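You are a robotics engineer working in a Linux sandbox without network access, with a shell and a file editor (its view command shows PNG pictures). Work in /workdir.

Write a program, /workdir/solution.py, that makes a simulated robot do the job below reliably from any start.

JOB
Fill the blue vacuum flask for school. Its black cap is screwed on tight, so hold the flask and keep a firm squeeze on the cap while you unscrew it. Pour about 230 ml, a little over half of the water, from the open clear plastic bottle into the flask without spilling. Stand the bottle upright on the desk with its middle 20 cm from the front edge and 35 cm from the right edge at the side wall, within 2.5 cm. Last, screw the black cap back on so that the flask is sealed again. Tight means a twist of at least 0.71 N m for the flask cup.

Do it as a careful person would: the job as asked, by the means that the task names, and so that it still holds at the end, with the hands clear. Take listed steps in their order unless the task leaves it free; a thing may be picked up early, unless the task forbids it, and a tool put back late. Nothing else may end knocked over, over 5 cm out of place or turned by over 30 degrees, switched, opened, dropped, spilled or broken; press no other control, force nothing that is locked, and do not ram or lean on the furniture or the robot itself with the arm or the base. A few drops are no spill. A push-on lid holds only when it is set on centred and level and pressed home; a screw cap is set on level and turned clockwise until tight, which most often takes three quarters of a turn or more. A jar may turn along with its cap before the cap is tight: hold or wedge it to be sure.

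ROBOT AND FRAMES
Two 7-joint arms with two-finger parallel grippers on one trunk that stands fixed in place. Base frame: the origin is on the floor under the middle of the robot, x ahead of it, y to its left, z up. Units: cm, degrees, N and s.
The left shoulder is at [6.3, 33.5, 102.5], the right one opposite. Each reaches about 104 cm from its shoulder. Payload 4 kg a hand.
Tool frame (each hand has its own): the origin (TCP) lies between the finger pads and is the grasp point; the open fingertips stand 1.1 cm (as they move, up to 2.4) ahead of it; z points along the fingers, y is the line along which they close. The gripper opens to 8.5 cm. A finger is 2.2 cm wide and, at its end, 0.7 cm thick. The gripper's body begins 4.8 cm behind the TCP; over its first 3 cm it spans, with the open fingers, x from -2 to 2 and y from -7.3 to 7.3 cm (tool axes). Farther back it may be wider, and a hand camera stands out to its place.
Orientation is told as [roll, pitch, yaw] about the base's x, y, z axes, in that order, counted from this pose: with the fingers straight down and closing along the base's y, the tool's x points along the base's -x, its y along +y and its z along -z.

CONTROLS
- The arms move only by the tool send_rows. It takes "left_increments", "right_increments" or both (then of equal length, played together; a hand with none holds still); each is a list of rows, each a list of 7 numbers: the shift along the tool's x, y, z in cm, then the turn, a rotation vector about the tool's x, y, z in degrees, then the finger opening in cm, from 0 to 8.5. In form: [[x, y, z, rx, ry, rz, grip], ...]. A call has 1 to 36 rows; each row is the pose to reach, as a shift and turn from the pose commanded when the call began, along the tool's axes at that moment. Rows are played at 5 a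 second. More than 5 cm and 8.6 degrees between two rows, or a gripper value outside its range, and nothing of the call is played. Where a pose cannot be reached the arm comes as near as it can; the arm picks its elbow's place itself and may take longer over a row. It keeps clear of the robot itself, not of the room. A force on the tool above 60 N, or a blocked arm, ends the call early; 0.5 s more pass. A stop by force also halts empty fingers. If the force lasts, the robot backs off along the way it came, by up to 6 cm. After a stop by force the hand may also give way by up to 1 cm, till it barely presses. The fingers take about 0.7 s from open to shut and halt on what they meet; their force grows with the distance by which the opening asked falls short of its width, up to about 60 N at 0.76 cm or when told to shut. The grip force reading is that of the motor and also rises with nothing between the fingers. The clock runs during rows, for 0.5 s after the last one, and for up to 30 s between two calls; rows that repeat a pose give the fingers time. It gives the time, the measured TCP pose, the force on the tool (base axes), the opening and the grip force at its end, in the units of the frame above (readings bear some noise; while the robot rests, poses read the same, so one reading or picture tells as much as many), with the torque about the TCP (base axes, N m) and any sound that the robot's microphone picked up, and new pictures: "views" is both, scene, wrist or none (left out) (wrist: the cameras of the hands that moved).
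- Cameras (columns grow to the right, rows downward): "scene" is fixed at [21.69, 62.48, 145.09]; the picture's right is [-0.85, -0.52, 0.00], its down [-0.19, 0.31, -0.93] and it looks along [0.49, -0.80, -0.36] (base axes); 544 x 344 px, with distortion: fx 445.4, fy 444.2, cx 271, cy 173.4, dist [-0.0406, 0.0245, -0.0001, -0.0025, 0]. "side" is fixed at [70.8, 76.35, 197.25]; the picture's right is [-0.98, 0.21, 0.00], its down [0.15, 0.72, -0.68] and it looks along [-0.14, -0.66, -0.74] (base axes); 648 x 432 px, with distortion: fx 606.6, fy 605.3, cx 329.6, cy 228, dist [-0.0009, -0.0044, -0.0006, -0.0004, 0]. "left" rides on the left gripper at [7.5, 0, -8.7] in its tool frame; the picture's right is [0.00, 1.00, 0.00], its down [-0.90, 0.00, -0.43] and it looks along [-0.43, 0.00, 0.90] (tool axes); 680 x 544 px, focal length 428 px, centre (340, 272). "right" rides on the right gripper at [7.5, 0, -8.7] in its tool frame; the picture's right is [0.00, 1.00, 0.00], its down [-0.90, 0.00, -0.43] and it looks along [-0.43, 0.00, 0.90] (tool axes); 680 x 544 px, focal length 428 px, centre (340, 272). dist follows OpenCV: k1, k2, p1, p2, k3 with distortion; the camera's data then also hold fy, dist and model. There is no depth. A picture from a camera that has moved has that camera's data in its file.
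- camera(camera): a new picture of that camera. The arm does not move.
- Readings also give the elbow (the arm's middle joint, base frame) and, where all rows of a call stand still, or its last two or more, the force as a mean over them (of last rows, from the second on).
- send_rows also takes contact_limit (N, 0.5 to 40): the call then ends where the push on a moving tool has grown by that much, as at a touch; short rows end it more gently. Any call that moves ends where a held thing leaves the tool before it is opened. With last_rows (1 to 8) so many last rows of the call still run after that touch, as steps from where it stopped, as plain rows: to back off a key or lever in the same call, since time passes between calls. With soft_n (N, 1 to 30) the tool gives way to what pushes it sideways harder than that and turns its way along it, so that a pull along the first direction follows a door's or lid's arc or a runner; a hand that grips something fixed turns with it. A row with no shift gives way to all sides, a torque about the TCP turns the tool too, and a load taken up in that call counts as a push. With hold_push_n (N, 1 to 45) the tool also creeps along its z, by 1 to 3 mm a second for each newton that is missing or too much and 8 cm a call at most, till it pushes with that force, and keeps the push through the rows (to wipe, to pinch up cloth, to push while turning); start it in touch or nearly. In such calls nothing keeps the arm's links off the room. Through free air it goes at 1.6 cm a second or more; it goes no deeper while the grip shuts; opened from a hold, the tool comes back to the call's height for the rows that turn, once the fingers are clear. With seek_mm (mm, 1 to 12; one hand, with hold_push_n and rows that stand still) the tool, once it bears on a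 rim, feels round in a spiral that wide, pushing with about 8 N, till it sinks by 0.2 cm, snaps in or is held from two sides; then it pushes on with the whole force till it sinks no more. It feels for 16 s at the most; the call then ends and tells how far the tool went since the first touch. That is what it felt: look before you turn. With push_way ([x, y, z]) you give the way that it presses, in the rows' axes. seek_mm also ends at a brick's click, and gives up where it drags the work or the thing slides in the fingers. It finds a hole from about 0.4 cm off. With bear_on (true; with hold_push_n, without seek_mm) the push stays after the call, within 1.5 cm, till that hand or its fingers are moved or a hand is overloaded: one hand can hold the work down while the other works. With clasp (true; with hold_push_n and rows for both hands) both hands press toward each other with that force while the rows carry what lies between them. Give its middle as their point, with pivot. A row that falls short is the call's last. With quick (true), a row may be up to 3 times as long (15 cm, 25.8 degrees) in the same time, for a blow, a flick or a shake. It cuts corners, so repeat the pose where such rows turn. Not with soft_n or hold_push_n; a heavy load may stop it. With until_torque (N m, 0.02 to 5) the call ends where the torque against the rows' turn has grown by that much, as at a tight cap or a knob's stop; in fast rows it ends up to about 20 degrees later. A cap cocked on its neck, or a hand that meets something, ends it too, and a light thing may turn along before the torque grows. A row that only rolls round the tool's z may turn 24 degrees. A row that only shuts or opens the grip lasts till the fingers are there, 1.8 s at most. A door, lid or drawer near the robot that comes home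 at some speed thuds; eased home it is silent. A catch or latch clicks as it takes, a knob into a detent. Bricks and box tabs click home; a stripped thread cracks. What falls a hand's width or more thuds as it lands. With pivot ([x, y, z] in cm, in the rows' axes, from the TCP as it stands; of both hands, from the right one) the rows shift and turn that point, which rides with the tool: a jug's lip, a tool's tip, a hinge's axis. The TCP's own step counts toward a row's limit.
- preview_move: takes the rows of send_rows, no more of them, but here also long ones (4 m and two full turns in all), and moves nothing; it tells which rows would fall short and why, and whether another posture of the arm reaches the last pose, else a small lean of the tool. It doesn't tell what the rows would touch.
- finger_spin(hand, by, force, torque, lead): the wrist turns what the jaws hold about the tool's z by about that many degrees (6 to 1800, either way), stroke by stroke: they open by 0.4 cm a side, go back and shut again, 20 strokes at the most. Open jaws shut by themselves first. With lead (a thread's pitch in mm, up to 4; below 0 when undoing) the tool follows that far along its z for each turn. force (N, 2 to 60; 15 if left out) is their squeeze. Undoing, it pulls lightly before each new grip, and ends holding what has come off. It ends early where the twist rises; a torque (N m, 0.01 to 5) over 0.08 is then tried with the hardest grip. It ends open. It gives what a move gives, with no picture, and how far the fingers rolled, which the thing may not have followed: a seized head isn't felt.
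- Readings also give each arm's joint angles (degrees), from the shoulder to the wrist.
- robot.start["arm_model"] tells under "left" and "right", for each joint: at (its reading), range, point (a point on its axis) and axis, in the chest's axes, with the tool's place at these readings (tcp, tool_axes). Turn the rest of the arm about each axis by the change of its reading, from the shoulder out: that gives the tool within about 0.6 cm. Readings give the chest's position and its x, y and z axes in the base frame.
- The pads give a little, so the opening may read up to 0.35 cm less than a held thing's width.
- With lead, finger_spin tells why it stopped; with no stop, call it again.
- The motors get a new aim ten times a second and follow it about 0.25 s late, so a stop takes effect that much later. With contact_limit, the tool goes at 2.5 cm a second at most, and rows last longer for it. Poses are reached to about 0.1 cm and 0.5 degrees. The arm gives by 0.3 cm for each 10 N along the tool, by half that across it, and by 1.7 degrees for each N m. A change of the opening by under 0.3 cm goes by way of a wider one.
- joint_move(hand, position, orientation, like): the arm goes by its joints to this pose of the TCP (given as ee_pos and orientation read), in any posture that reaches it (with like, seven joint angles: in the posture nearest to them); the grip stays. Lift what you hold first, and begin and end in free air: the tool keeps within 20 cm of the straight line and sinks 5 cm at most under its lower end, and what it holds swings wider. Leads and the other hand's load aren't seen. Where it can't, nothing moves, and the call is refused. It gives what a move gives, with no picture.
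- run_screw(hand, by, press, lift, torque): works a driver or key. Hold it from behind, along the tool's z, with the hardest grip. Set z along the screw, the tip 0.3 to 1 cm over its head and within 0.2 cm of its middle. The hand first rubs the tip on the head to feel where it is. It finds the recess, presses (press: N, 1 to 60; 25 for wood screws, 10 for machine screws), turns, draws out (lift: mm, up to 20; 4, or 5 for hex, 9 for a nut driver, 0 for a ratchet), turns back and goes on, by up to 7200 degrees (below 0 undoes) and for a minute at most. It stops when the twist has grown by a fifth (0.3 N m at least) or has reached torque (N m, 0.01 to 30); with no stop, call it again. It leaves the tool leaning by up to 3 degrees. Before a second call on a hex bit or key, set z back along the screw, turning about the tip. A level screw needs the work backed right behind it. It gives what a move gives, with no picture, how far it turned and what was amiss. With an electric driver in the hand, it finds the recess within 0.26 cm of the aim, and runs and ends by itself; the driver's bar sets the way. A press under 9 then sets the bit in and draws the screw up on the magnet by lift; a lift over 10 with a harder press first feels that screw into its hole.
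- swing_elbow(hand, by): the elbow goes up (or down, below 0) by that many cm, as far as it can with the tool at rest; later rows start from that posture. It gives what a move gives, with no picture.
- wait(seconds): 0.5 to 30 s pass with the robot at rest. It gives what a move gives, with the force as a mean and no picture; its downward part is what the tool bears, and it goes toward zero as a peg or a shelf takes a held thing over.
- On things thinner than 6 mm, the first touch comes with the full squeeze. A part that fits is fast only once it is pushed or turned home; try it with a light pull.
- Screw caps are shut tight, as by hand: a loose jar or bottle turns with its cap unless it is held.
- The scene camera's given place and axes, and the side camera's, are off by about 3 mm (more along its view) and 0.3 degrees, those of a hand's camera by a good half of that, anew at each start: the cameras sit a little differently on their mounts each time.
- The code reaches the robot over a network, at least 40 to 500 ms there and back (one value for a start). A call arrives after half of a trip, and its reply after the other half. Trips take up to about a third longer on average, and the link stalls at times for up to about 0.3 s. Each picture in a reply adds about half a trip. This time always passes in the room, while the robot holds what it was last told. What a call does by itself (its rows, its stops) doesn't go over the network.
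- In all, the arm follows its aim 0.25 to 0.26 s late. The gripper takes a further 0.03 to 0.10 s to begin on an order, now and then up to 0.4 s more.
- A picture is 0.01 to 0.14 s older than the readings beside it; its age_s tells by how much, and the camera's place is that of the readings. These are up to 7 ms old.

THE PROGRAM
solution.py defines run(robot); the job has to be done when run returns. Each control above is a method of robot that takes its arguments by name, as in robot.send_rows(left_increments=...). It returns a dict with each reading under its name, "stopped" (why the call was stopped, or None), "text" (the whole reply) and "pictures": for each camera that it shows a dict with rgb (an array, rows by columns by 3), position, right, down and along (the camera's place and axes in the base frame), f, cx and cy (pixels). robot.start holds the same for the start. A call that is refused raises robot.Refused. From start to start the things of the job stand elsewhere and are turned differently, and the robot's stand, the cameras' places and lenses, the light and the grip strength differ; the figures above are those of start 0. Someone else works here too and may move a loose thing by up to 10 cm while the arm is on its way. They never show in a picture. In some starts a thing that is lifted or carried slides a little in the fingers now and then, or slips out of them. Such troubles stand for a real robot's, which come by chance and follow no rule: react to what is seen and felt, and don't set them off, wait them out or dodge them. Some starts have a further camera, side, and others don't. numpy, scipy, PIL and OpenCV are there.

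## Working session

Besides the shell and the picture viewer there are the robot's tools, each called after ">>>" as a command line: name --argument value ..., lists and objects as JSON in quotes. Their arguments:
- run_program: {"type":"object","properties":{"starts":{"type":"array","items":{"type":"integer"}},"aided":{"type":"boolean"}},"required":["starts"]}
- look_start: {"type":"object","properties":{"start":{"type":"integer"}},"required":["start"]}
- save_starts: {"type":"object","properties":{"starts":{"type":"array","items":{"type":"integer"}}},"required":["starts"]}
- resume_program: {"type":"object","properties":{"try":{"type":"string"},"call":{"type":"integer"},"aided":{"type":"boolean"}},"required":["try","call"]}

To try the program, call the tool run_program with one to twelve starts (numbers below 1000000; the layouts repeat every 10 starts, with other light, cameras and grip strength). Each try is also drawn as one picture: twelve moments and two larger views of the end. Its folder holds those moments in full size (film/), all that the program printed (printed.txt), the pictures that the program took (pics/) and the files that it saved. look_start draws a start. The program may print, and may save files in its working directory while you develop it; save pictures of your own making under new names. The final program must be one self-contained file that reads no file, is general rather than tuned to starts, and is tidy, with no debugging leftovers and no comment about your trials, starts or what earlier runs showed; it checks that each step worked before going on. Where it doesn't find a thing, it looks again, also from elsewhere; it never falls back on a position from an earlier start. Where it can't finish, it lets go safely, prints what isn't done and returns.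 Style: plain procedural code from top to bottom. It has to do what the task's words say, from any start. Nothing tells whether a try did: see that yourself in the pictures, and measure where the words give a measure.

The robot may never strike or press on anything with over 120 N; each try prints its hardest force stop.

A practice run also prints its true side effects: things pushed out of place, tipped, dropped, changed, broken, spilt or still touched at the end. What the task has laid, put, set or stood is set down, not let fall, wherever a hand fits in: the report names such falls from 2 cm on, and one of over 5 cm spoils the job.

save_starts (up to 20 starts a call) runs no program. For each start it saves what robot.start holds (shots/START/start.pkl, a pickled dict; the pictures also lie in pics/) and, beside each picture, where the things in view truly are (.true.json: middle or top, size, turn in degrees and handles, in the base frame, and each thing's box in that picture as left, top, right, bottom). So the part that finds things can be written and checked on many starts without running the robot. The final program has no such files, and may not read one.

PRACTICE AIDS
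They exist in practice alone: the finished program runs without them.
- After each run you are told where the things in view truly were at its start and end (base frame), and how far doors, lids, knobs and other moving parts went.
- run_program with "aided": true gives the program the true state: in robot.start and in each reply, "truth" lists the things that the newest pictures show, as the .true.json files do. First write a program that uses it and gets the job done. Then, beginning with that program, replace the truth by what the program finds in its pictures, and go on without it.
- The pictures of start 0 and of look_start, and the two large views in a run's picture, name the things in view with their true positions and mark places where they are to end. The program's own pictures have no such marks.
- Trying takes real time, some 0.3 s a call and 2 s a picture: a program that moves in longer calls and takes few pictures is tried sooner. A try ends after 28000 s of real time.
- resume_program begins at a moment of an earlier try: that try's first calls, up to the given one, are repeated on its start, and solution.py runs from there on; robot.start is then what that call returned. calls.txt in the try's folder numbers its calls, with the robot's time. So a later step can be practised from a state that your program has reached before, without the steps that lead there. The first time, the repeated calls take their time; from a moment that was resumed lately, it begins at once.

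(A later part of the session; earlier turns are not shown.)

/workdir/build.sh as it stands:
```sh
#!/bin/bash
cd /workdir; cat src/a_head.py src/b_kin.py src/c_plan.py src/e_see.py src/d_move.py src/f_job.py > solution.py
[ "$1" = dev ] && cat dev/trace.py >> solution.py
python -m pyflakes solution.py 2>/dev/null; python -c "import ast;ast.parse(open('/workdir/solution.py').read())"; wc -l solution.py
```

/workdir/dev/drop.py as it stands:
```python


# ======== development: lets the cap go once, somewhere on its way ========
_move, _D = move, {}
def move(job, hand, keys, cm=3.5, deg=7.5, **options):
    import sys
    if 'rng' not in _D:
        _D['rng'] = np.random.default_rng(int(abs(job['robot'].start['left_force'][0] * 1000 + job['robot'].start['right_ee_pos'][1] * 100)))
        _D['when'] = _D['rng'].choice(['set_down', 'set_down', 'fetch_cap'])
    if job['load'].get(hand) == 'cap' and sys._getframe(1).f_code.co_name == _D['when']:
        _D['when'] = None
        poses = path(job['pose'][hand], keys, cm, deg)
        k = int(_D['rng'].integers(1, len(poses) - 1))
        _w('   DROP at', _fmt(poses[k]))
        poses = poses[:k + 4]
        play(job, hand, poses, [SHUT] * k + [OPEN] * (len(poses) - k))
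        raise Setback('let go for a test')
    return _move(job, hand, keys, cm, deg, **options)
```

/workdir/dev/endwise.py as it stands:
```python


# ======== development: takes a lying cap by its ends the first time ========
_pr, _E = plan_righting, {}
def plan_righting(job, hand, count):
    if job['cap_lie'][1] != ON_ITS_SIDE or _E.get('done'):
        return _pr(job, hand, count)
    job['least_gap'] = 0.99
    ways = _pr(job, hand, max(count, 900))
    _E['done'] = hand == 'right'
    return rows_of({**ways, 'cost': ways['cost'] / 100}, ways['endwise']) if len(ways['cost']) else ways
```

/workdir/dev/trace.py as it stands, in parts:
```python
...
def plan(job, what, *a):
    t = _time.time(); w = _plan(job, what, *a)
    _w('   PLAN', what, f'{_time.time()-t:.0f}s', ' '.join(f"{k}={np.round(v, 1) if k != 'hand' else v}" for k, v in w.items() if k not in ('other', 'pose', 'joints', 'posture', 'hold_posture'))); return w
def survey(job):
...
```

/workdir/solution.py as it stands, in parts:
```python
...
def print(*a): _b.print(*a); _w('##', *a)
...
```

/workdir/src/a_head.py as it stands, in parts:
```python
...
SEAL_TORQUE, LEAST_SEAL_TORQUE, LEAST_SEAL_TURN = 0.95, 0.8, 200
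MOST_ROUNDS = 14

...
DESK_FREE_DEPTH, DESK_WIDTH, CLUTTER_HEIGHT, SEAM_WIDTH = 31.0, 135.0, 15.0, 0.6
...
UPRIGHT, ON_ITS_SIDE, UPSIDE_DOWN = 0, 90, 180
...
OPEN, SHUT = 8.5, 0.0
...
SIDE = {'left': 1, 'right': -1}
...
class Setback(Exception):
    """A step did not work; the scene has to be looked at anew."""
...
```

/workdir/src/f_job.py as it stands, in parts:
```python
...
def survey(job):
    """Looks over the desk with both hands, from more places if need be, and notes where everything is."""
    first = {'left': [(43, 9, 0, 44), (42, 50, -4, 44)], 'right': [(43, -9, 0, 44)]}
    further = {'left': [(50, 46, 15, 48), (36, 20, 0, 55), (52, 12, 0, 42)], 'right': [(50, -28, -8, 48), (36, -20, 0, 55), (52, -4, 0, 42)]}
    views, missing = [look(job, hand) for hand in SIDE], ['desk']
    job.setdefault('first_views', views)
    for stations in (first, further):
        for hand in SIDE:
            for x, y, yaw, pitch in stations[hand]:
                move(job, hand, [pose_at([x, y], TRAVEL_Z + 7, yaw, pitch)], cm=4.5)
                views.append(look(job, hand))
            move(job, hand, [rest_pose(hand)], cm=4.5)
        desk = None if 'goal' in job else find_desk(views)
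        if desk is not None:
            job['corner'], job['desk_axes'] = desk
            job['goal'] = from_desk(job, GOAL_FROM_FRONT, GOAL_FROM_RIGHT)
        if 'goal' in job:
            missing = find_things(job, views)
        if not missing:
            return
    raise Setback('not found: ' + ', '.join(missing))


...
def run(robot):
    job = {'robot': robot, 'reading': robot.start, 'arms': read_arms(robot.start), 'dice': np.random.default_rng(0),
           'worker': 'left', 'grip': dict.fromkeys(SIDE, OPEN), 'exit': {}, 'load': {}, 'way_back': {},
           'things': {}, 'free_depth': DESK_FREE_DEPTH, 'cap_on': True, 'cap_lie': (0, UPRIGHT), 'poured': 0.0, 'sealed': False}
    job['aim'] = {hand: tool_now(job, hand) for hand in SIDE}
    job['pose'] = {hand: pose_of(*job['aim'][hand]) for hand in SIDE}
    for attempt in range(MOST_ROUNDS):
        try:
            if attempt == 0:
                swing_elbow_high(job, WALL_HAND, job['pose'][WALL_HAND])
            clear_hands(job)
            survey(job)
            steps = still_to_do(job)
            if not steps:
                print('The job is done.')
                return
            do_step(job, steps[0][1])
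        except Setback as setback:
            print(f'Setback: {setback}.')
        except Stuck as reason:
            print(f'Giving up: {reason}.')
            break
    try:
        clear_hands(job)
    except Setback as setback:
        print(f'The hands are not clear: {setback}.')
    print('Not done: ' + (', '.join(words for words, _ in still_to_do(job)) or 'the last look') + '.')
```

```bash
cd /workdir; sed -i "s/{k}={np.round(v, 1) if/{k}={np.round(np.array(v, float), 1) if/" dev/trace.py && ./build.sh dev && sed "s/k = int(_D\['rng'\].integers(1, len(poses) - 1))/k = len(poses) \/\/ 3/; s/\['set_down', 'set_down', 'fetch_cap'\]/['set_down']/" dev/drop.py >> solution.py && cat dev/endwise.py >> solution.py; cat /tmp/r1 /tmp/r2 | wc -l; grep -h "STUCK\|0\.3" /tmp/r1 /tmp/r2;  for r in runs/029*; do grep "SURVEY False.*cap" $r/trace.txt | sed "s/\[[-0-9., ]*\] {'mug.*'cap': /cap /" | tail -1; done
```

```text
1350 solution.py
90
((75.9, 37.8), (69.3, 23.0), 52, -50, (75.0, 54.6))  STUCK there is no free way to uncap
((67.8, 30.3), (77.0, -3.3), 52, -50, (68.4, 46.5)) 24l1.0 21r1.2 14l1.2
((55.6, 20.5), (68.2, 20.5), 47, -50, (61.4, 54.3)) 20l1.2 52r0.3 12l1.2
((64.1, 11.5), (68.5, 0.3), 57, -55, (78.0, 48.5)) 21l1.2 18r1.2 13l1.2
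((60.8, 7.9), (71.1, 12.1), 52, -50, (65.6, 58.3)) 20l1.2 60l0.3 16l1.2
((65.8, 11.8), (71.2, 22.2), 57, -50, (80.3, 42.7)) 21l1.2 46l0.3 12l1.2
((62.3, -1.2), (74.8, 1.2), 57, -50, (71.3, 41.8)) 19l1.2 55l0.3 13l1.2
((69.0, 13.2), (79.7, 12.3), 57, -55, (73.8, 57.6)) 19l1.2 74r0.3 13l1.2
((65.5, -7.5), (64.8, 3.4), 57, -55, (70.7, 28.6)) 45l1.0 62r0.3 18l1.2
((60.3, 41.4), (63.7, 22.3), 47, -55, (59.7, 56.2)) 44l1.0 17r1.2 24l1.0
((76.9, 22.9), (60.3, -14.6), 52, -55, (71.0, 54.2)) 21l1.2 14l1.2 16l1.2
((70.2, 21.4), (70.3, 10.9), 52, -55, (77.2, 57.5)) 26r1.0 38r1.0 13l1.2
((67.9, 4.9), (76.8, 10.3), 52, -55, (73.4, 28.4)) 23l1.0 STUCK there is no free way to pour
((71.8, 22.8), (59.4, -17.9), 52, -50, (73.5, 40.3)) 22l1.2 22l1.0 17l1.2
   SURVEY False (120, 90) cap [63.21, 9.32]}
   SURVEY False (0, 0) cap [68.11, 35.33]}
   SURVEY False (0, 0) cap [97.79, -15.2]}
   SURVEY False (57, 90) cap [61.82, 10.84]}
   SURVEY False (0, 180) cap [63.67, 7.37]}
   SURVEY False (78, 90) cap [67.17, 44.04]}
```

>>> run_program --starts '[401,404,406,407,409]' --aided true

```text
start 401: the program ran to its end; ended at 494 s after 189 calls; force stops 0; side effects: none; picture: runs/030_start401/film.png
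truly, at the start (base frame, cm): vacuum flask middle [60.0, -3.9, 90.6], turned -22.0 degrees; water bottle middle [54.6, -23.1, 88.6], turned -8.0 degrees; desk front strip top [60.5, 14.0, 78.0], turned -90.0 degrees; flask cup middle [60.0, -3.9, 101.2], turned -22.0 degrees; light switch rocker middle [11.3, -53.6, 129.3], turned to 7.0 degrees (shut -7.0, open 7.0); second light switch rocker middle [8.6, -53.6, 129.3], turned to 7.0 degrees (shut -7.0, open 7.0)
truly, at the end (base frame, cm): vacuum flask middle [59.9, -4.0, 90.6], turned -23.0 degrees; water bottle middle [67.1, -20.2, 88.6], turned 27.0 degrees; desk front strip top [60.5, 14.0, 78.0], turned -90.0 degrees; light switch rocker middle [11.3, -53.6, 129.3], turned to 7.0 degrees (shut -7.0, open 7.0); second light switch rocker middle [8.6, -53.6, 129.3], turned to 7.0 degrees (shut -7.0, open 7.0); flask cup middle [59.9, -4.0, 101.2], turned 110.0 degrees
truly, parts that move: light switch rocker turns from -7 (shut) to 7 (open) degrees: 7 at the start, 7 to 7 on the way, 7 at the end; second light switch rocker turns from -7 (shut) to 7 (open) degrees: 7 at the start, 7 to 7 on the way, 7 at the end; backpack zip pull turns from 0 (shut) to 175 (open) degrees: 24.9 at the start, 24.9 to 24.9 on the way, 24.9 at the end; document case lid turns from 0 (shut) to 175 (open) degrees: -0 at the start, -0 to -0 on the way, -0 at the end; top drawer unit drawer slides from 0 (shut) to 445 (open) mm: 0 at the start, 0 to 0 on the way, 0 at the end; dark brown magazine cover turns from 0 (shut) to 180 (open) degrees: -0 at the start, -0 to -0 on the way, -0 at the end; white basketball magazine cover turns from 0 (shut) to 180 (open) degrees: -0 at the start, -0 to -0 on the way, -0 at the end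; navy magazine cover turns from 0 (shut) to 180 (open) degrees: -0 at the start, -0 to -0 on the way, -0 at the end
The cap is off after 401 degrees.
Setback: let go for a test.
223 ml are in the flask.
The cap is tight after 350 degrees, with 0.98 N m.
The job is done.
real 1251

start 404: the program ran to its end; ended at 497 s after 207 calls; force stops 0; side effects: white magazine was pushed out of place; picture: runs/030_start404/film.png
truly, at the start (base frame, cm): vacuum flask middle [64.1, 21.8, 90.6], turned 46.0 degrees; water bottle middle [56.3, 5.6, 88.6], turned 119.0 degrees; desk front strip top [65.5, 14.0, 78.0], turned -90.0 degrees; flask cup middle [64.1, 21.8, 101.2], turned 46.0 degrees
truly, at the end (base frame, cm): vacuum flask middle [63.8, 21.8, 90.6], turned 46.0 degrees; water bottle middle [72.2, -20.3, 88.6], turned 107.0 degrees; desk front strip top [65.5, 14.0, 78.0], turned -90.0 degrees; flask cup middle [63.8, 21.8, 101.2], turned 67.0 degrees
truly, parts that move: light switch rocker turns from -7 (shut) to 7 (open) degrees: 7 at the start, 7 to 7 on the way, 7 at the end; second light switch rocker turns from -7 (shut) to 7 (open) degrees: 7 at the start, 7 to 7 on the way, 7 at the end; backpack zip pull turns from 0 (shut) to 175 (open) degrees: 24.9 at the start, 24.6 to 24.9 on the way, 24.6 at the end; document case lid turns from 0 (shut) to 175 (open) degrees: -0 at the start, -0 to -0 on the way, -0 at the end; green exercise book cover turns from 0 (shut) to 180 (open) degrees: -0 at the start, -0 to -0 on the way, -0 at the end; dark brown magazine cover turns from 0 (shut) to 180 (open) degrees: -0 at the start, -0 to -0 on the way, -0 at the end; top drawer unit drawer slides from 0 (shut) to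 445 (open) mm: 0 at the start, 0 to 0 on the way, 0 at the end; white basketball magazine cover turns from 0 (shut) to 180 (open) degrees: -0 at the start, -0 to -0 on the way, -0 at the end
The cap is off after 378 degrees.
Setback: let go for a test.
227 ml are in the flask.
The cap is tight after 353 degrees, with 1.01 N m.
The job is done.
real 1392

start 406: the program ran to its end; ended at 709 s after 245 calls; force stops 0; side effects: none; picture: runs/030_start406/film.png
truly, at the start (base frame, cm): vacuum flask middle [54.9, 21.0, 90.6], turned 104.0 degrees; water bottle middle [54.7, -16.7, 88.6], turned 155.0 degrees; desk front strip top [60.5, 19.0, 78.0], turned -90.0 degrees; flask cup middle [54.9, 21.0, 101.2], turned 104.0 degrees
truly, at the end (base frame, cm): vacuum flask middle [54.8, 21.3, 90.6], turned 104.0 degrees; water bottle middle [67.3, -15.0, 88.6], turned 149.0 degrees; desk front strip top [60.5, 19.0, 78.0], turned -90.0 degrees; flask cup middle [54.8, 21.3, 101.2], turned 117.0 degrees; light switch rocker middle [11.3, -48.6, 129.3], turned to 7.0 degrees (shut -7.0, open 7.0); second light switch rocker middle [8.6, -48.6, 129.3], turned to 7.0 degrees (shut -7.0, open 7.0)
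truly, parts that move: second light switch rocker turns from -7 (shut) to 7 (open) degrees: 7 at the start, 7 to 7 on the way, 7 at the end; backpack zip pull turns from 0 (shut) to 175 (open) degrees: 24.9 at the start, 24.9 to 24.9 on the way, 24.9 at the end; green exercise book cover turns from 0 (shut) to 180 (open) degrees: -0 at the start, -0 to -0 on the way, -0 at the end; document case lid turns from 0 (shut) to 175 (open) degrees: -0 at the start, -0 to -0 on the way, -0 at the end; top drawer unit drawer slides from 0 (shut) to 445 (open) mm: 0 at the start, 0 to 0 on the way, 0 at the end; dark brown magazine cover turns from 0 (shut) to 180 (open) degrees: -0 at the start, -0 to -0 on the way, -0 at the end; white basketball magazine cover turns from 0 (shut) to 180 (open) degrees: -0 at the start, -0 to -0 on the way, -0 at the end; navy magazine cover turns from 0 (shut) to 180 (open) degrees: -0 at the start, -0 to -0 on the way, -0 at the end
The cap is off after 448 degrees.
Setback: let go for a test.
240 ml are in the flask.
The cap is tight after 353 degrees, with 1.08 N m.
The job is done.
real 1790

start 407: the program ran to its end; ended at 596 s after 208 calls; force stops 0; side effects: none; picture: runs/030_start407/film.png
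truly, at the start (base frame, cm): vacuum flask middle [62.7, 41.0, 90.6], turned 46.0 degrees; water bottle middle [74.3, 21.8, 88.6], turned 113.0 degrees; desk front strip top [65.5, 19.0, 78.0], turned -90.0 degrees
truly, at the end (base frame, cm): vacuum flask middle [62.7, 40.8, 90.6], turned 50.0 degrees; water bottle middle [72.2, -15.3, 88.6], turned 56.0 degrees; desk front strip top [65.5, 19.0, 78.0], turned -90.0 degrees; flask cup middle [62.7, 40.8, 101.2], turned 141.0 degrees
truly, parts that move: backpack zip pull turns from 0 (shut) to 175 (open) degrees: 24.9 at the start, 24.9 to 24.9 on the way, 24.9 at the end; document case lid turns from 0 (shut) to 175 (open) degrees: -0 at the start, -0 to -0 on the way, -0 at the end; green exercise book cover turns from 0 (shut) to 180 (open) degrees: -0 at the start, -0 to -0 on the way, -0 at the end; top drawer unit drawer slides from 0 (shut) to 445 (open) mm: 0 at the start, 0 to 0 on the way, 0 at the end; dark brown magazine cover turns from 0 (shut) to 180 (open) degrees: -0 at the start, -0 to -0 on the way, -0 at the end; white basketball magazine cover turns from 0 (shut) to 180 (open) degrees: -0 at the start, -0 to -0 on the way, -0 at the end; navy magazine cover turns from 0 (shut) to 180 (open) degrees: -0 at the start, -0 to -0 on the way, -0 at the end; thick reading book cover turns from 0 (shut) to 180 (open) degrees: -0 at the start, -0 to -0 on the way, -0 at the end
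The cap is off after 386 degrees.
Setback: let go for a test.
226 ml are in the flask.
The cap is tight after 351 degrees, with 0.98 N m.
The job is done.
real 1467

start 409: the program ran to its end; ended at 487 s after 196 calls; force stops 0; side effects: none; picture: runs/030_start409/film.png
truly, at the start (base frame, cm): vacuum flask middle [71.8, 26.0, 90.6], turned 25.0 degrees; water bottle middle [61.2, -5.2, 88.6], turned -121.0 degrees; desk front strip top [60.5, 19.0, 78.0], turned -90.0 degrees
truly, at the end (base frame, cm): vacuum flask middle [71.7, 26.1, 90.6], turned 23.0 degrees; water bottle middle [67.2, -15.8, 88.6], turned -146.0 degrees; desk front strip top [60.5, 19.0, 78.0], turned -90.0 degrees; flask cup middle [71.7, 26.1, 101.2], turned -81.0 degrees
truly, parts that move: backpack zip pull turns from 0 (shut) to 175 (open) degrees: 24.9 at the start, 24.9 to 24.9 on the way, 24.9 at the end; document case lid turns from 0 (shut) to 175 (open) degrees: -0 at the start, -0 to -0 on the way, -0 at the end; top drawer unit drawer slides from 0 (shut) to 445 (open) mm: 0 at the start, 0 to 0 on the way, 0 at the end; dark brown magazine cover turns from 0 (shut) to 180 (open) degrees: -0 at the start, -0 to -0 on the way, -0 at the end; white basketball magazine cover turns from 0 (shut) to 180 (open) degrees: -0 at the start, -0 to -0 on the way, -0 at the end; navy magazine cover turns from 0 (shut) to 180 (open) degrees: -0 at the start, -0 to -0 on the way, -0 at the end; thick reading book cover turns from 0 (shut) to 180 (open) degrees: -0 at the start, -0 to -0 on the way, -0 at the end; magazine with the red title cover turns from 0 (shut) to 180 (open) degrees: -0 at the start, -0 to -0 on the way, -0 at the end
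The cap is off after 363 degrees.
Setback: let go for a test.
245 ml are in the flask.
The cap is tight after 354 degrees, with 0.97 N m.
The job is done.
real 1361
```

```bash
cd /workdir; for r in runs/030*; do echo "== ${r#runs/}"; grep "DROP\|SURVEY False.*cap\|PLAN pick\|## Giv\|grip<right_cap\|lower<set_down<right" $r/trace.txt | sed "s/\[[-0-9., ]*\] {'mug.*'cap': /cap /; s/pick_back.*endwise/endwise/; s/put_tilt.*lift/lift/; s/\['stopped.*//; s/T=\[[^]]*\]//" | cut -c1-190 | uniq; done; grep -A16 "PLAN pick" runs/030_start404/trace.txt | cut -c1-200
```

```text
== 030_start401
   DROP at [66.17, 8.74, 109.8, 2.67, 68.9, 0.0, 0.0]
   SURVEY False (0, 0) cap [68.77, 30.76]}
   SURVEY False (0, 0) cap [68.67, 30.96]}
   PLAN pick up the cap 13s cost=39.2 pick_yaw=-164.8 pick_pitch=82.2 pick_tilt=0.0 endwise=0.0 twist=43.5 tip=-0.0 lift=6.3 bow=-1.2 spot=[59.6 13.6] hand=left
[120] 923s set_fingers<grip<right_cap L t=338.4 p=[68.79, 30.82, 82.34] F=[0.24, -0.05, 0.19]  g=7.2/52
[125] 940s lower<set_down<right_cap L t=347.3 p=[59.59, 13.77, 82.33] F=[0.4, 0.3, 0.0]  g=7.2/52 q=[ -2.  54. -36.  73.  24.  62.  88.] ["stopped in row 9 (left hand): the force on the tool
   SURVEY False (0, 0) cap [59.59, 13.72]}
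== 030_start404
   DROP at [68.85, 7.66, 109.8, 73.52, 44.44, 0.0, 0.0]
   SURVEY False (186, 90) cap [92.08, -23.74]}
   SURVEY False (186, 90) cap [92.06, -23.73]}
   PLAN pick up the cap 53s cost=62.3 pick_yaw=366.0 pick_pitch=48.4 pick_tilt=14.3 endwise=0.0 twist=-129.6 tip=90.0 lift=15.2 bow=11.0 spot=[64.3 -3. ] hand=right
[122] 975s set_fingers<grip<right_cap R t=322.0 p=[91.58, -23.83, 82.57] F=[-0.71, 1.13, 3.62]  g=7.29/48
[127] 1010s lower<set_down<right_cap R t=338.8 p=[64.12, -3.43, 82.1] F=[-0.3, 0.8, 1.9]  g=7.29/47 q=[  30.   51.   27.  104. -111.   50.  -46.] ["stopped in row 9 (right hand): the force o
   SURVEY False (0, 0) cap [64.53, -2.66]}
== 030_start406
   DROP at [56.44, 10.01, 109.8, 57.38, 52.89, 0.0, 0.0]
   SURVEY False (0, 180) cap [73.93, -8.24]}
   SURVEY False (0, 180) cap [73.92, -8.22]}
   PLAN pick up the cap 48s cost=164.8 pick_yaw=-83.8 pick_pitch=52.8 pick_tilt=0.0 endwise=0.0 twist=-35.8 tip=90.0 lift=1.4 bow=4.4 spot=[67.6 14.1] hand=left
[120] 1012s set_fingers<grip<right_cap L t=358.8 p=[74.2, -7.75, 82.24] F=[0.04, -0.02, 0.17]  g=7.36/48
[125] 1040s lower<set_down<right_cap L t=372.0 p=[67.27, 13.57, 82.11] F=[0.0, -0.9, 0.0]  g=7.36/49 q=[50. 67. 23. 62. 34. 66. 62.] ["stopped in row 9 (left hand): the force on the tool cha
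   SURVEY False (60, 90) cap [67.32, 14.53]}
   PLAN pick up the cap 9s cost=1.8 pick_yaw=330.0 pick_pitch=91.1 pick_tilt=-0.0 endwise=1.0 twist=130.2 tip=-0.0 lift=1.8 bow=1.9 spot=[66.8 10. ] hand=left
[146] 1161s set_fingers<grip<right_cap L t=433.1 p=[67.3, 14.73, 82.42] F=[-0.22, 0.04, 1.2]  g=6.68/47
[151] 1187s lower<set_down<right_cap L t=445.0 p=[66.7, 10.0, 82.31] F=[-0.5, 0.3, 0.8]  g=6.86/41 q=[  22.   57.    4.   55.   -5.   67. -118.] ["stopped in row 9 (left hand): the force on 
   SURVEY False (189, 90) cap [67.05, 10.44]}
   PLAN pick up the cap 28s cost=28.0 pick_yaw=369.0 pick_pitch=33.3 pick_tilt=22.8 endwise=0.0 twist=-137.1 tip=90.0 lift=-3.0 bow=-10.1 spot=[69.5  9.3] hand=right
[172] 1344s set_fingers<grip<right_cap R t=521.6 p=[67.08, 10.32, 82.11] F=[-0.31, 0.06, 0.43]  g=7.34/49
[177] 1375s lower<set_down<right_cap R t=536.9 p=[69.29, 8.97, 81.76] F=[-0.2, -0.9, 0.6]  g=7.34/48 q=[  51.   63.   50.   72.  -83.   50. -108.] ["stopped in row 10 (right hand): the force
   SURVEY False (0, 0) cap [69.35, 9.4]}
== 030_start407
   DROP at [64.89, 21.89, 109.8, -12.8, 76.69, 0.0, 0.0]
   SURVEY False (273, 90) cap [65.69, 23.77]}
   SURVEY False (270, 90) cap [65.66, 23.78]}
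   PLAN pick up the cap 54s cost=1.5 pick_yaw=360.0 pick_pitch=75.2 pick_tilt=-0.0 endwise=1.0 twist=-82.0 tip=0.0 lift=0.0 bow=2.2 spot=[65.2 10.6] hand=left
[114] 923s set_fingers<grip<right_cap L t=344.6 p=[65.39, 23.83, 82.31] F=[0.07, -0.29, 0.22]  g=6.84/55
[119] 945s lower<set_down<right_cap L t=354.5 p=[65.23, 10.87, 82.32] F=[0.5, -0.1, 0.5]  g=6.84/55 q=[ -9.  64. -55.  68.  40.  60.  42.] ["stopped in row 9 (left hand): the force on the to
   SURVEY False (192, 90) cap [66.5, 10.52]}
   PLAN pick up the cap 12s cost=20.9 pick_yaw=372.0 pick_pitch=49.2 pick_tilt=-7.6 endwise=0.0 twist=-167.5 tip=90.0 lift=-1.3 bow=4.8 spot=[71.6 24.9] hand=left
[140] 1083s set_fingers<grip<right_cap L t=425.9 p=[66.1, 10.67, 82.19] F=[0.15, 0.04, 0.13]  g=7.3/64
[145] 1125s lower<set_down<right_cap L t=442.6 p=[71.15, 24.6, 81.34] F=[0.0, -0.5, 0.4]  g=7.3/64 q=[ -8.  65. -52. 100. 118.  72.  54.] ["stopped in row 11 (left hand): the force on the to
   SURVEY False (0, 0) cap [72.08, 24.83]}
== 030_start409
   DROP at [67.16, 43.74, 109.8, -14.31, 60.65, 0.0, 0.0]
   SURVEY False (0, 0) cap [67.0, 42.86]}
   SURVEY False (0, 0) cap [67.02, 42.84]}
   PLAN pick up the cap 43s cost=34.6 pick_yaw=-121.7 pick_pitch=80.6 pick_tilt=0.0 endwise=0.0 twist=173.6 tip=-0.0 lift=4.4 bow=-2.5 spot=[67.2 53.6] hand=left
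[114] 928s set_fingers<grip<right_cap L t=307.4 p=[67.26, 43.14, 82.39] F=[-0.18, 0.2, 0.39]  g=7.28/51
[119] 953s lower<set_down<right_cap L t=320.3 p=[67.1, 53.58, 82.38] F=[-0.2, 0.4, 0.4]  g=7.28/50 q=[ -7.  52.  18.  69. -11.  53. -28.] ["stopped in row 9 (left hand): the force on the too
   SURVEY False (0, 0) cap [67.14, 53.69]}
   PLAN pick up the cap 53s cost=62.3 pick_yaw=366.0 pick_pitch=48.4 pick_tilt=14.3 pick_back=0.5 pick_rise=24.7 endwise=0.0 twist=-129.6 tip=90.0 put_tilt=-0.0 put_back=1.4 put_rise=14.2 lift=15.2 bo
[116] 940s approach<right_cap<do_step R t=304.2 p=[84.72, -26.37, 114.09] F=[-0.8, -0.5, -0.4] T=[0.03, -0.01, 0.0] g=8.51/0 q=[  9.  42.  28.  46. -43.  59.  17.] like=[ 10.  42.  30.  46. -45.  60. 
[117] 942s recheck<approach<right_cap R PIC flask[64.0, 21.8, 90.6]y45t0 bottle[72.2, -20.3, 88.6]y107t0 cup[92.1, -23.8, 81.7]y94t90
   fit cap [95.34, -23.38, 81.65] -> [95.33, -23.5, 81.65] [0.92]
[118] 958s move<move<approach R t=315.0 p=[85.35, -26.41, 89.44] F=[-0.2, -0.5, -1.1] T=[0.01, 0.0, 0.0] g=8.51/0
[119] 959s recheck<approach<right_cap R PIC flask[64.0, 21.8, 90.6]y45t0 bottle[72.2, -20.3, 88.6]y107t0 cup[92.1, -23.8, 81.7]y94t90
   fit cap [95.33, -23.5, 81.65] -> [95.34, -23.45, 81.65] [0.89, 0.86]
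[120] 961s move<move<approach R t=316.0 p=[85.44, -26.45, 89.36] F=[1.4, 0.2, -0.3] T=[0.02, -0.03, -0.04] g=8.51/0
[121] 971s move<move<approach R t=320.6 p=[91.52, -23.71, 82.45] F=[-0.4, 1.5, 2.0] T=[-0.07, 0.0, 0.01] g=8.55/0
[122] 975s set_fingers<grip<right_cap R t=322.0 p=[91.58, -23.83, 82.57] F=[-0.71, 1.13, 3.62] T=[-0.09, 0.01, -0.04] g=7.29/48
[123] 981s move<move<carry R t=324.7 p=[91.67, -23.97, 105.42] F=[-0.2, -1.2, -0.5] T=[0.03, 0.0, -0.02] g=7.29/47 q=[  8.  55.  27.  34. -45.  55.  14.]
[124] 990s move<move<carry R t=329.3 p=[71.3, -22.56, 105.07] F=[0.0, -0.1, -0.5] T=[-0.01, -0.04, 0.01] g=7.29/47 q=[ 15.  52.  40.  28. -38. 100. -57.]
[125] 1000s move<move<carry R t=333.9 p=[64.13, -3.52, 105.0] F=[-0.2, -0.4, -0.5] T=[-0.01, -0.02, -0.01] g=7.29/48 q=[ 37.  29.  37.  93. -74.  52. -88.]
[126] 1005s move<move<set_down R t=336.3 p=[63.85, -3.35, 85.47] F=[0.2, 0.6, 0.0] T=[-0.01, 0.05, -0.02] g=7.29/48 q=[  31.   47.   27.  104. -106.   48.  -51.]
[127] 1010s lower<set_down<right_cap R t=338.8 p=[64.12, -3.43, 82.1] F=[-0.3, 0.8, 1.9] T=[0.03, -0.04, -0.01] g=7.29/47 q=[  30.   51.   27.  104. -111.   50.  -46.] ["stopped in row 9 (right hand):
[128] 1012s set_fingers<set_down<right_cap R t=339.7 p=[63.99, -3.47, 82.1] F=[-0.1, -0.3, 0.1] T=[-0.04, -0.01, -0.02] g=8.58/0
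[129] 1016s move<move<withdraw R t=341.5 p=[60.03, -10.01, 88.58] F=[0.0, -0.4, 0.4] T=[0.01, 0.0, -0.01] g=8.58/0
```

View /workdir/runs/030_start404/film.png

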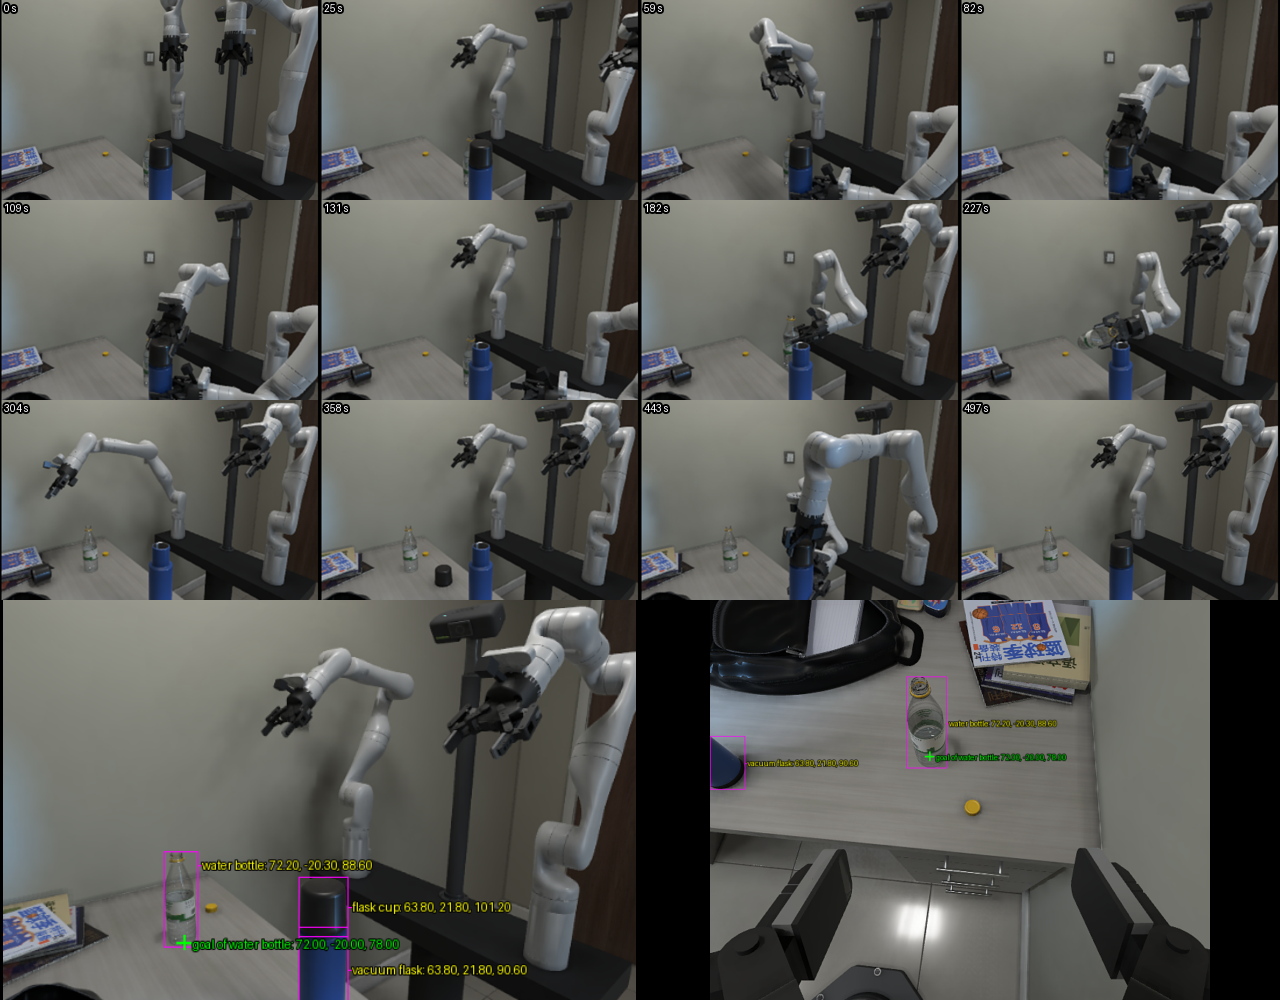

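```bash
cd /workdir && python - <<'E'
def sub(f,a,b):
    s=open(f).read(); assert s.count(a)==1,(f,a,s.count(a)); open(f,'w').write(s.replace(a,b))
sub('src/f_job.py',"""    raise Setback('not found: ' + ', '.join(missing))
""","""    job['vain_searches'] += 1
    failure = Setback if job['vain_searches'] < MOST_VAIN_SEARCHES else Stuck
    raise failure('not found: ' + ', '.join(missing))
""")
sub('src/f_job.py',"""           'worker': 'left', 'grip': dict.fromkeys(SIDE, OPEN), 'exit': {}, 'load': {}, 'way_back': {},
           'things': {}, 'free_depth': DESK_FREE_DEPTH, 'cap_on': True, 'cap_lie': (0, UPRIGHT), 'poured': 0.0, 'sealed': False}
""","""           'worker': 'left', 'grip': dict.fromkeys(SIDE, OPEN), 'exit': {}, 'load': {}, 'way_back': {},
           'things': {}, 'free_depth': DESK_FREE_DEPTH, 'vain_searches': 0,
           'cap_on': True, 'cap_lie': (0, UPRIGHT), 'poured': 0.0, 'sealed': False}
""")
sub('src/a_head.py',"MOST_ROUNDS = 14","MOST_ROUNDS, MOST_VAIN_SEARCHES = 16, 4")
E
./build.sh; python - <<'E'
import ast,collections
src=open('/workdir/solution.py').read(); t=ast.parse(src)
loads=collections.Counter(n.id for n in ast.walk(t) if isinstance(n,ast.Name) and isinstance(n.ctx,ast.Load))
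top=[n.name for n in t.body if isinstance(n,(ast.FunctionDef,ast.ClassDef))]+[x.id for n in t.body if isinstance(n,ast.Assign) for g in n.targets for x in ast.walk(g) if isinstance(x,ast.Name)]
print('unused',[n for n in top if not loads[n]])
import builtins
for f in [n for n in t.body if isinstance(n,ast.FunctionDef)]:
    st={x.id for x in ast.walk(f) if isinstance(x,ast.Name) and isinstance(x.ctx,ast.Store)}|{a.arg for x in ast.walk(f) if isinstance(x,ast.arguments) for a in x.args+[y for y in (x.vararg,x.kwarg) if y]}|{x.name for x in ast.walk(f) if isinstance(x,(ast.FunctionDef,ast.ExceptHandler)) and x is not f and x.name}
    ld={x.id for x in ast.walk(f) if isinstance(x,ast.Name) and isinstance(x.ctx,ast.Load)}
    u=st-ld-{'_'}; m=ld-st-set(top)-set(dir(builtins))-{'np','cv2','Rotation','map_coordinates'}
    if u or m: print(f.name,'unused',u,'undefined',m)
L=src.split('\n'); print([(i+1,len(l)) for i,l in enumerate(L) if len(l)>130])
E
awk 'length>130' solution.py
```

```text
1301 solution.py
unused ['run', 'FLASK_RADIUS']
[(500, 140), (611, 132), (683, 139), (757, 135), (801, 137), (951, 141)]
        ways = extend(job, hand, ways, carry_poses(ways['pose'], pour_pose(flask, ways, 0), ways['lift_in'], ways['bow_in']), load='bottle')
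        return contrast(beyond_usual('cream', 0.05), np.concatenate([circle(9.0, 3.3, 12), circle(3.0, 3.0, 12)]), circle(5.0, 8.5))
        slopes, misses, clearness = (np.concatenate(part) for part in zip(*(edge_misses(view, name, foot, axes, width) for view in views)))
        rows = np.array([[*(pose[:3] - place) @ axes, *Rotation.from_matrix(axes.T @ tool_axes(pose)).as_rotvec(degrees=True), opening]
        job['reading'] = job['robot'].joint_move(hand=hand, position=pose[:3].tolist(), orientation=turn.tolist(), like=posture.tolist())
    further = {'left': [(50, 46, 15, 48), (36, 20, 0, 55), (52, 12, 0, 42)], 'right': [(50, -28, -8, 48), (36, -20, 0, 55), (52, -4, 0, 42)]}
```

```bash
cd /workdir && cat build.sh && wc -l src/*.py solution.py && grep -n "FLASK_RADIUS" src/*.py && awk 'length > 130 {print FILENAME": "FNR": "length}' src/*.py
```

```text
#!/bin/bash
cd /workdir; cat src/a_head.py src/b_kin.py src/c_plan.py src/e_see.py src/d_move.py src/f_job.py > solution.py
[ "$1" = dev ] && cat dev/trace.py >> solution.py
python -m pyflakes solution.py 2>/dev/null; python -c "import ast;ast.parse(open('/workdir/solution.py').read())"; wc -l solution.py
    81 src/a_head.py
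   146 src/b_kin.py
   297 src/c_plan.py
   192 src/d_move.py
   208 src/e_see.py
   377 src/f_job.py
  1301 solution.py
  2602 total
src/a_head.py:23:FLASK_RADIUS, FLASK_RIM = 3.8, 25.3
src/c_plan.py: 273: 140
src/d_move.py: 25: 135
src/d_move.py: 69: 137
src/e_see.py: 87: 132
src/e_see.py: 159: 139
src/f_job.py: 27: 141
```

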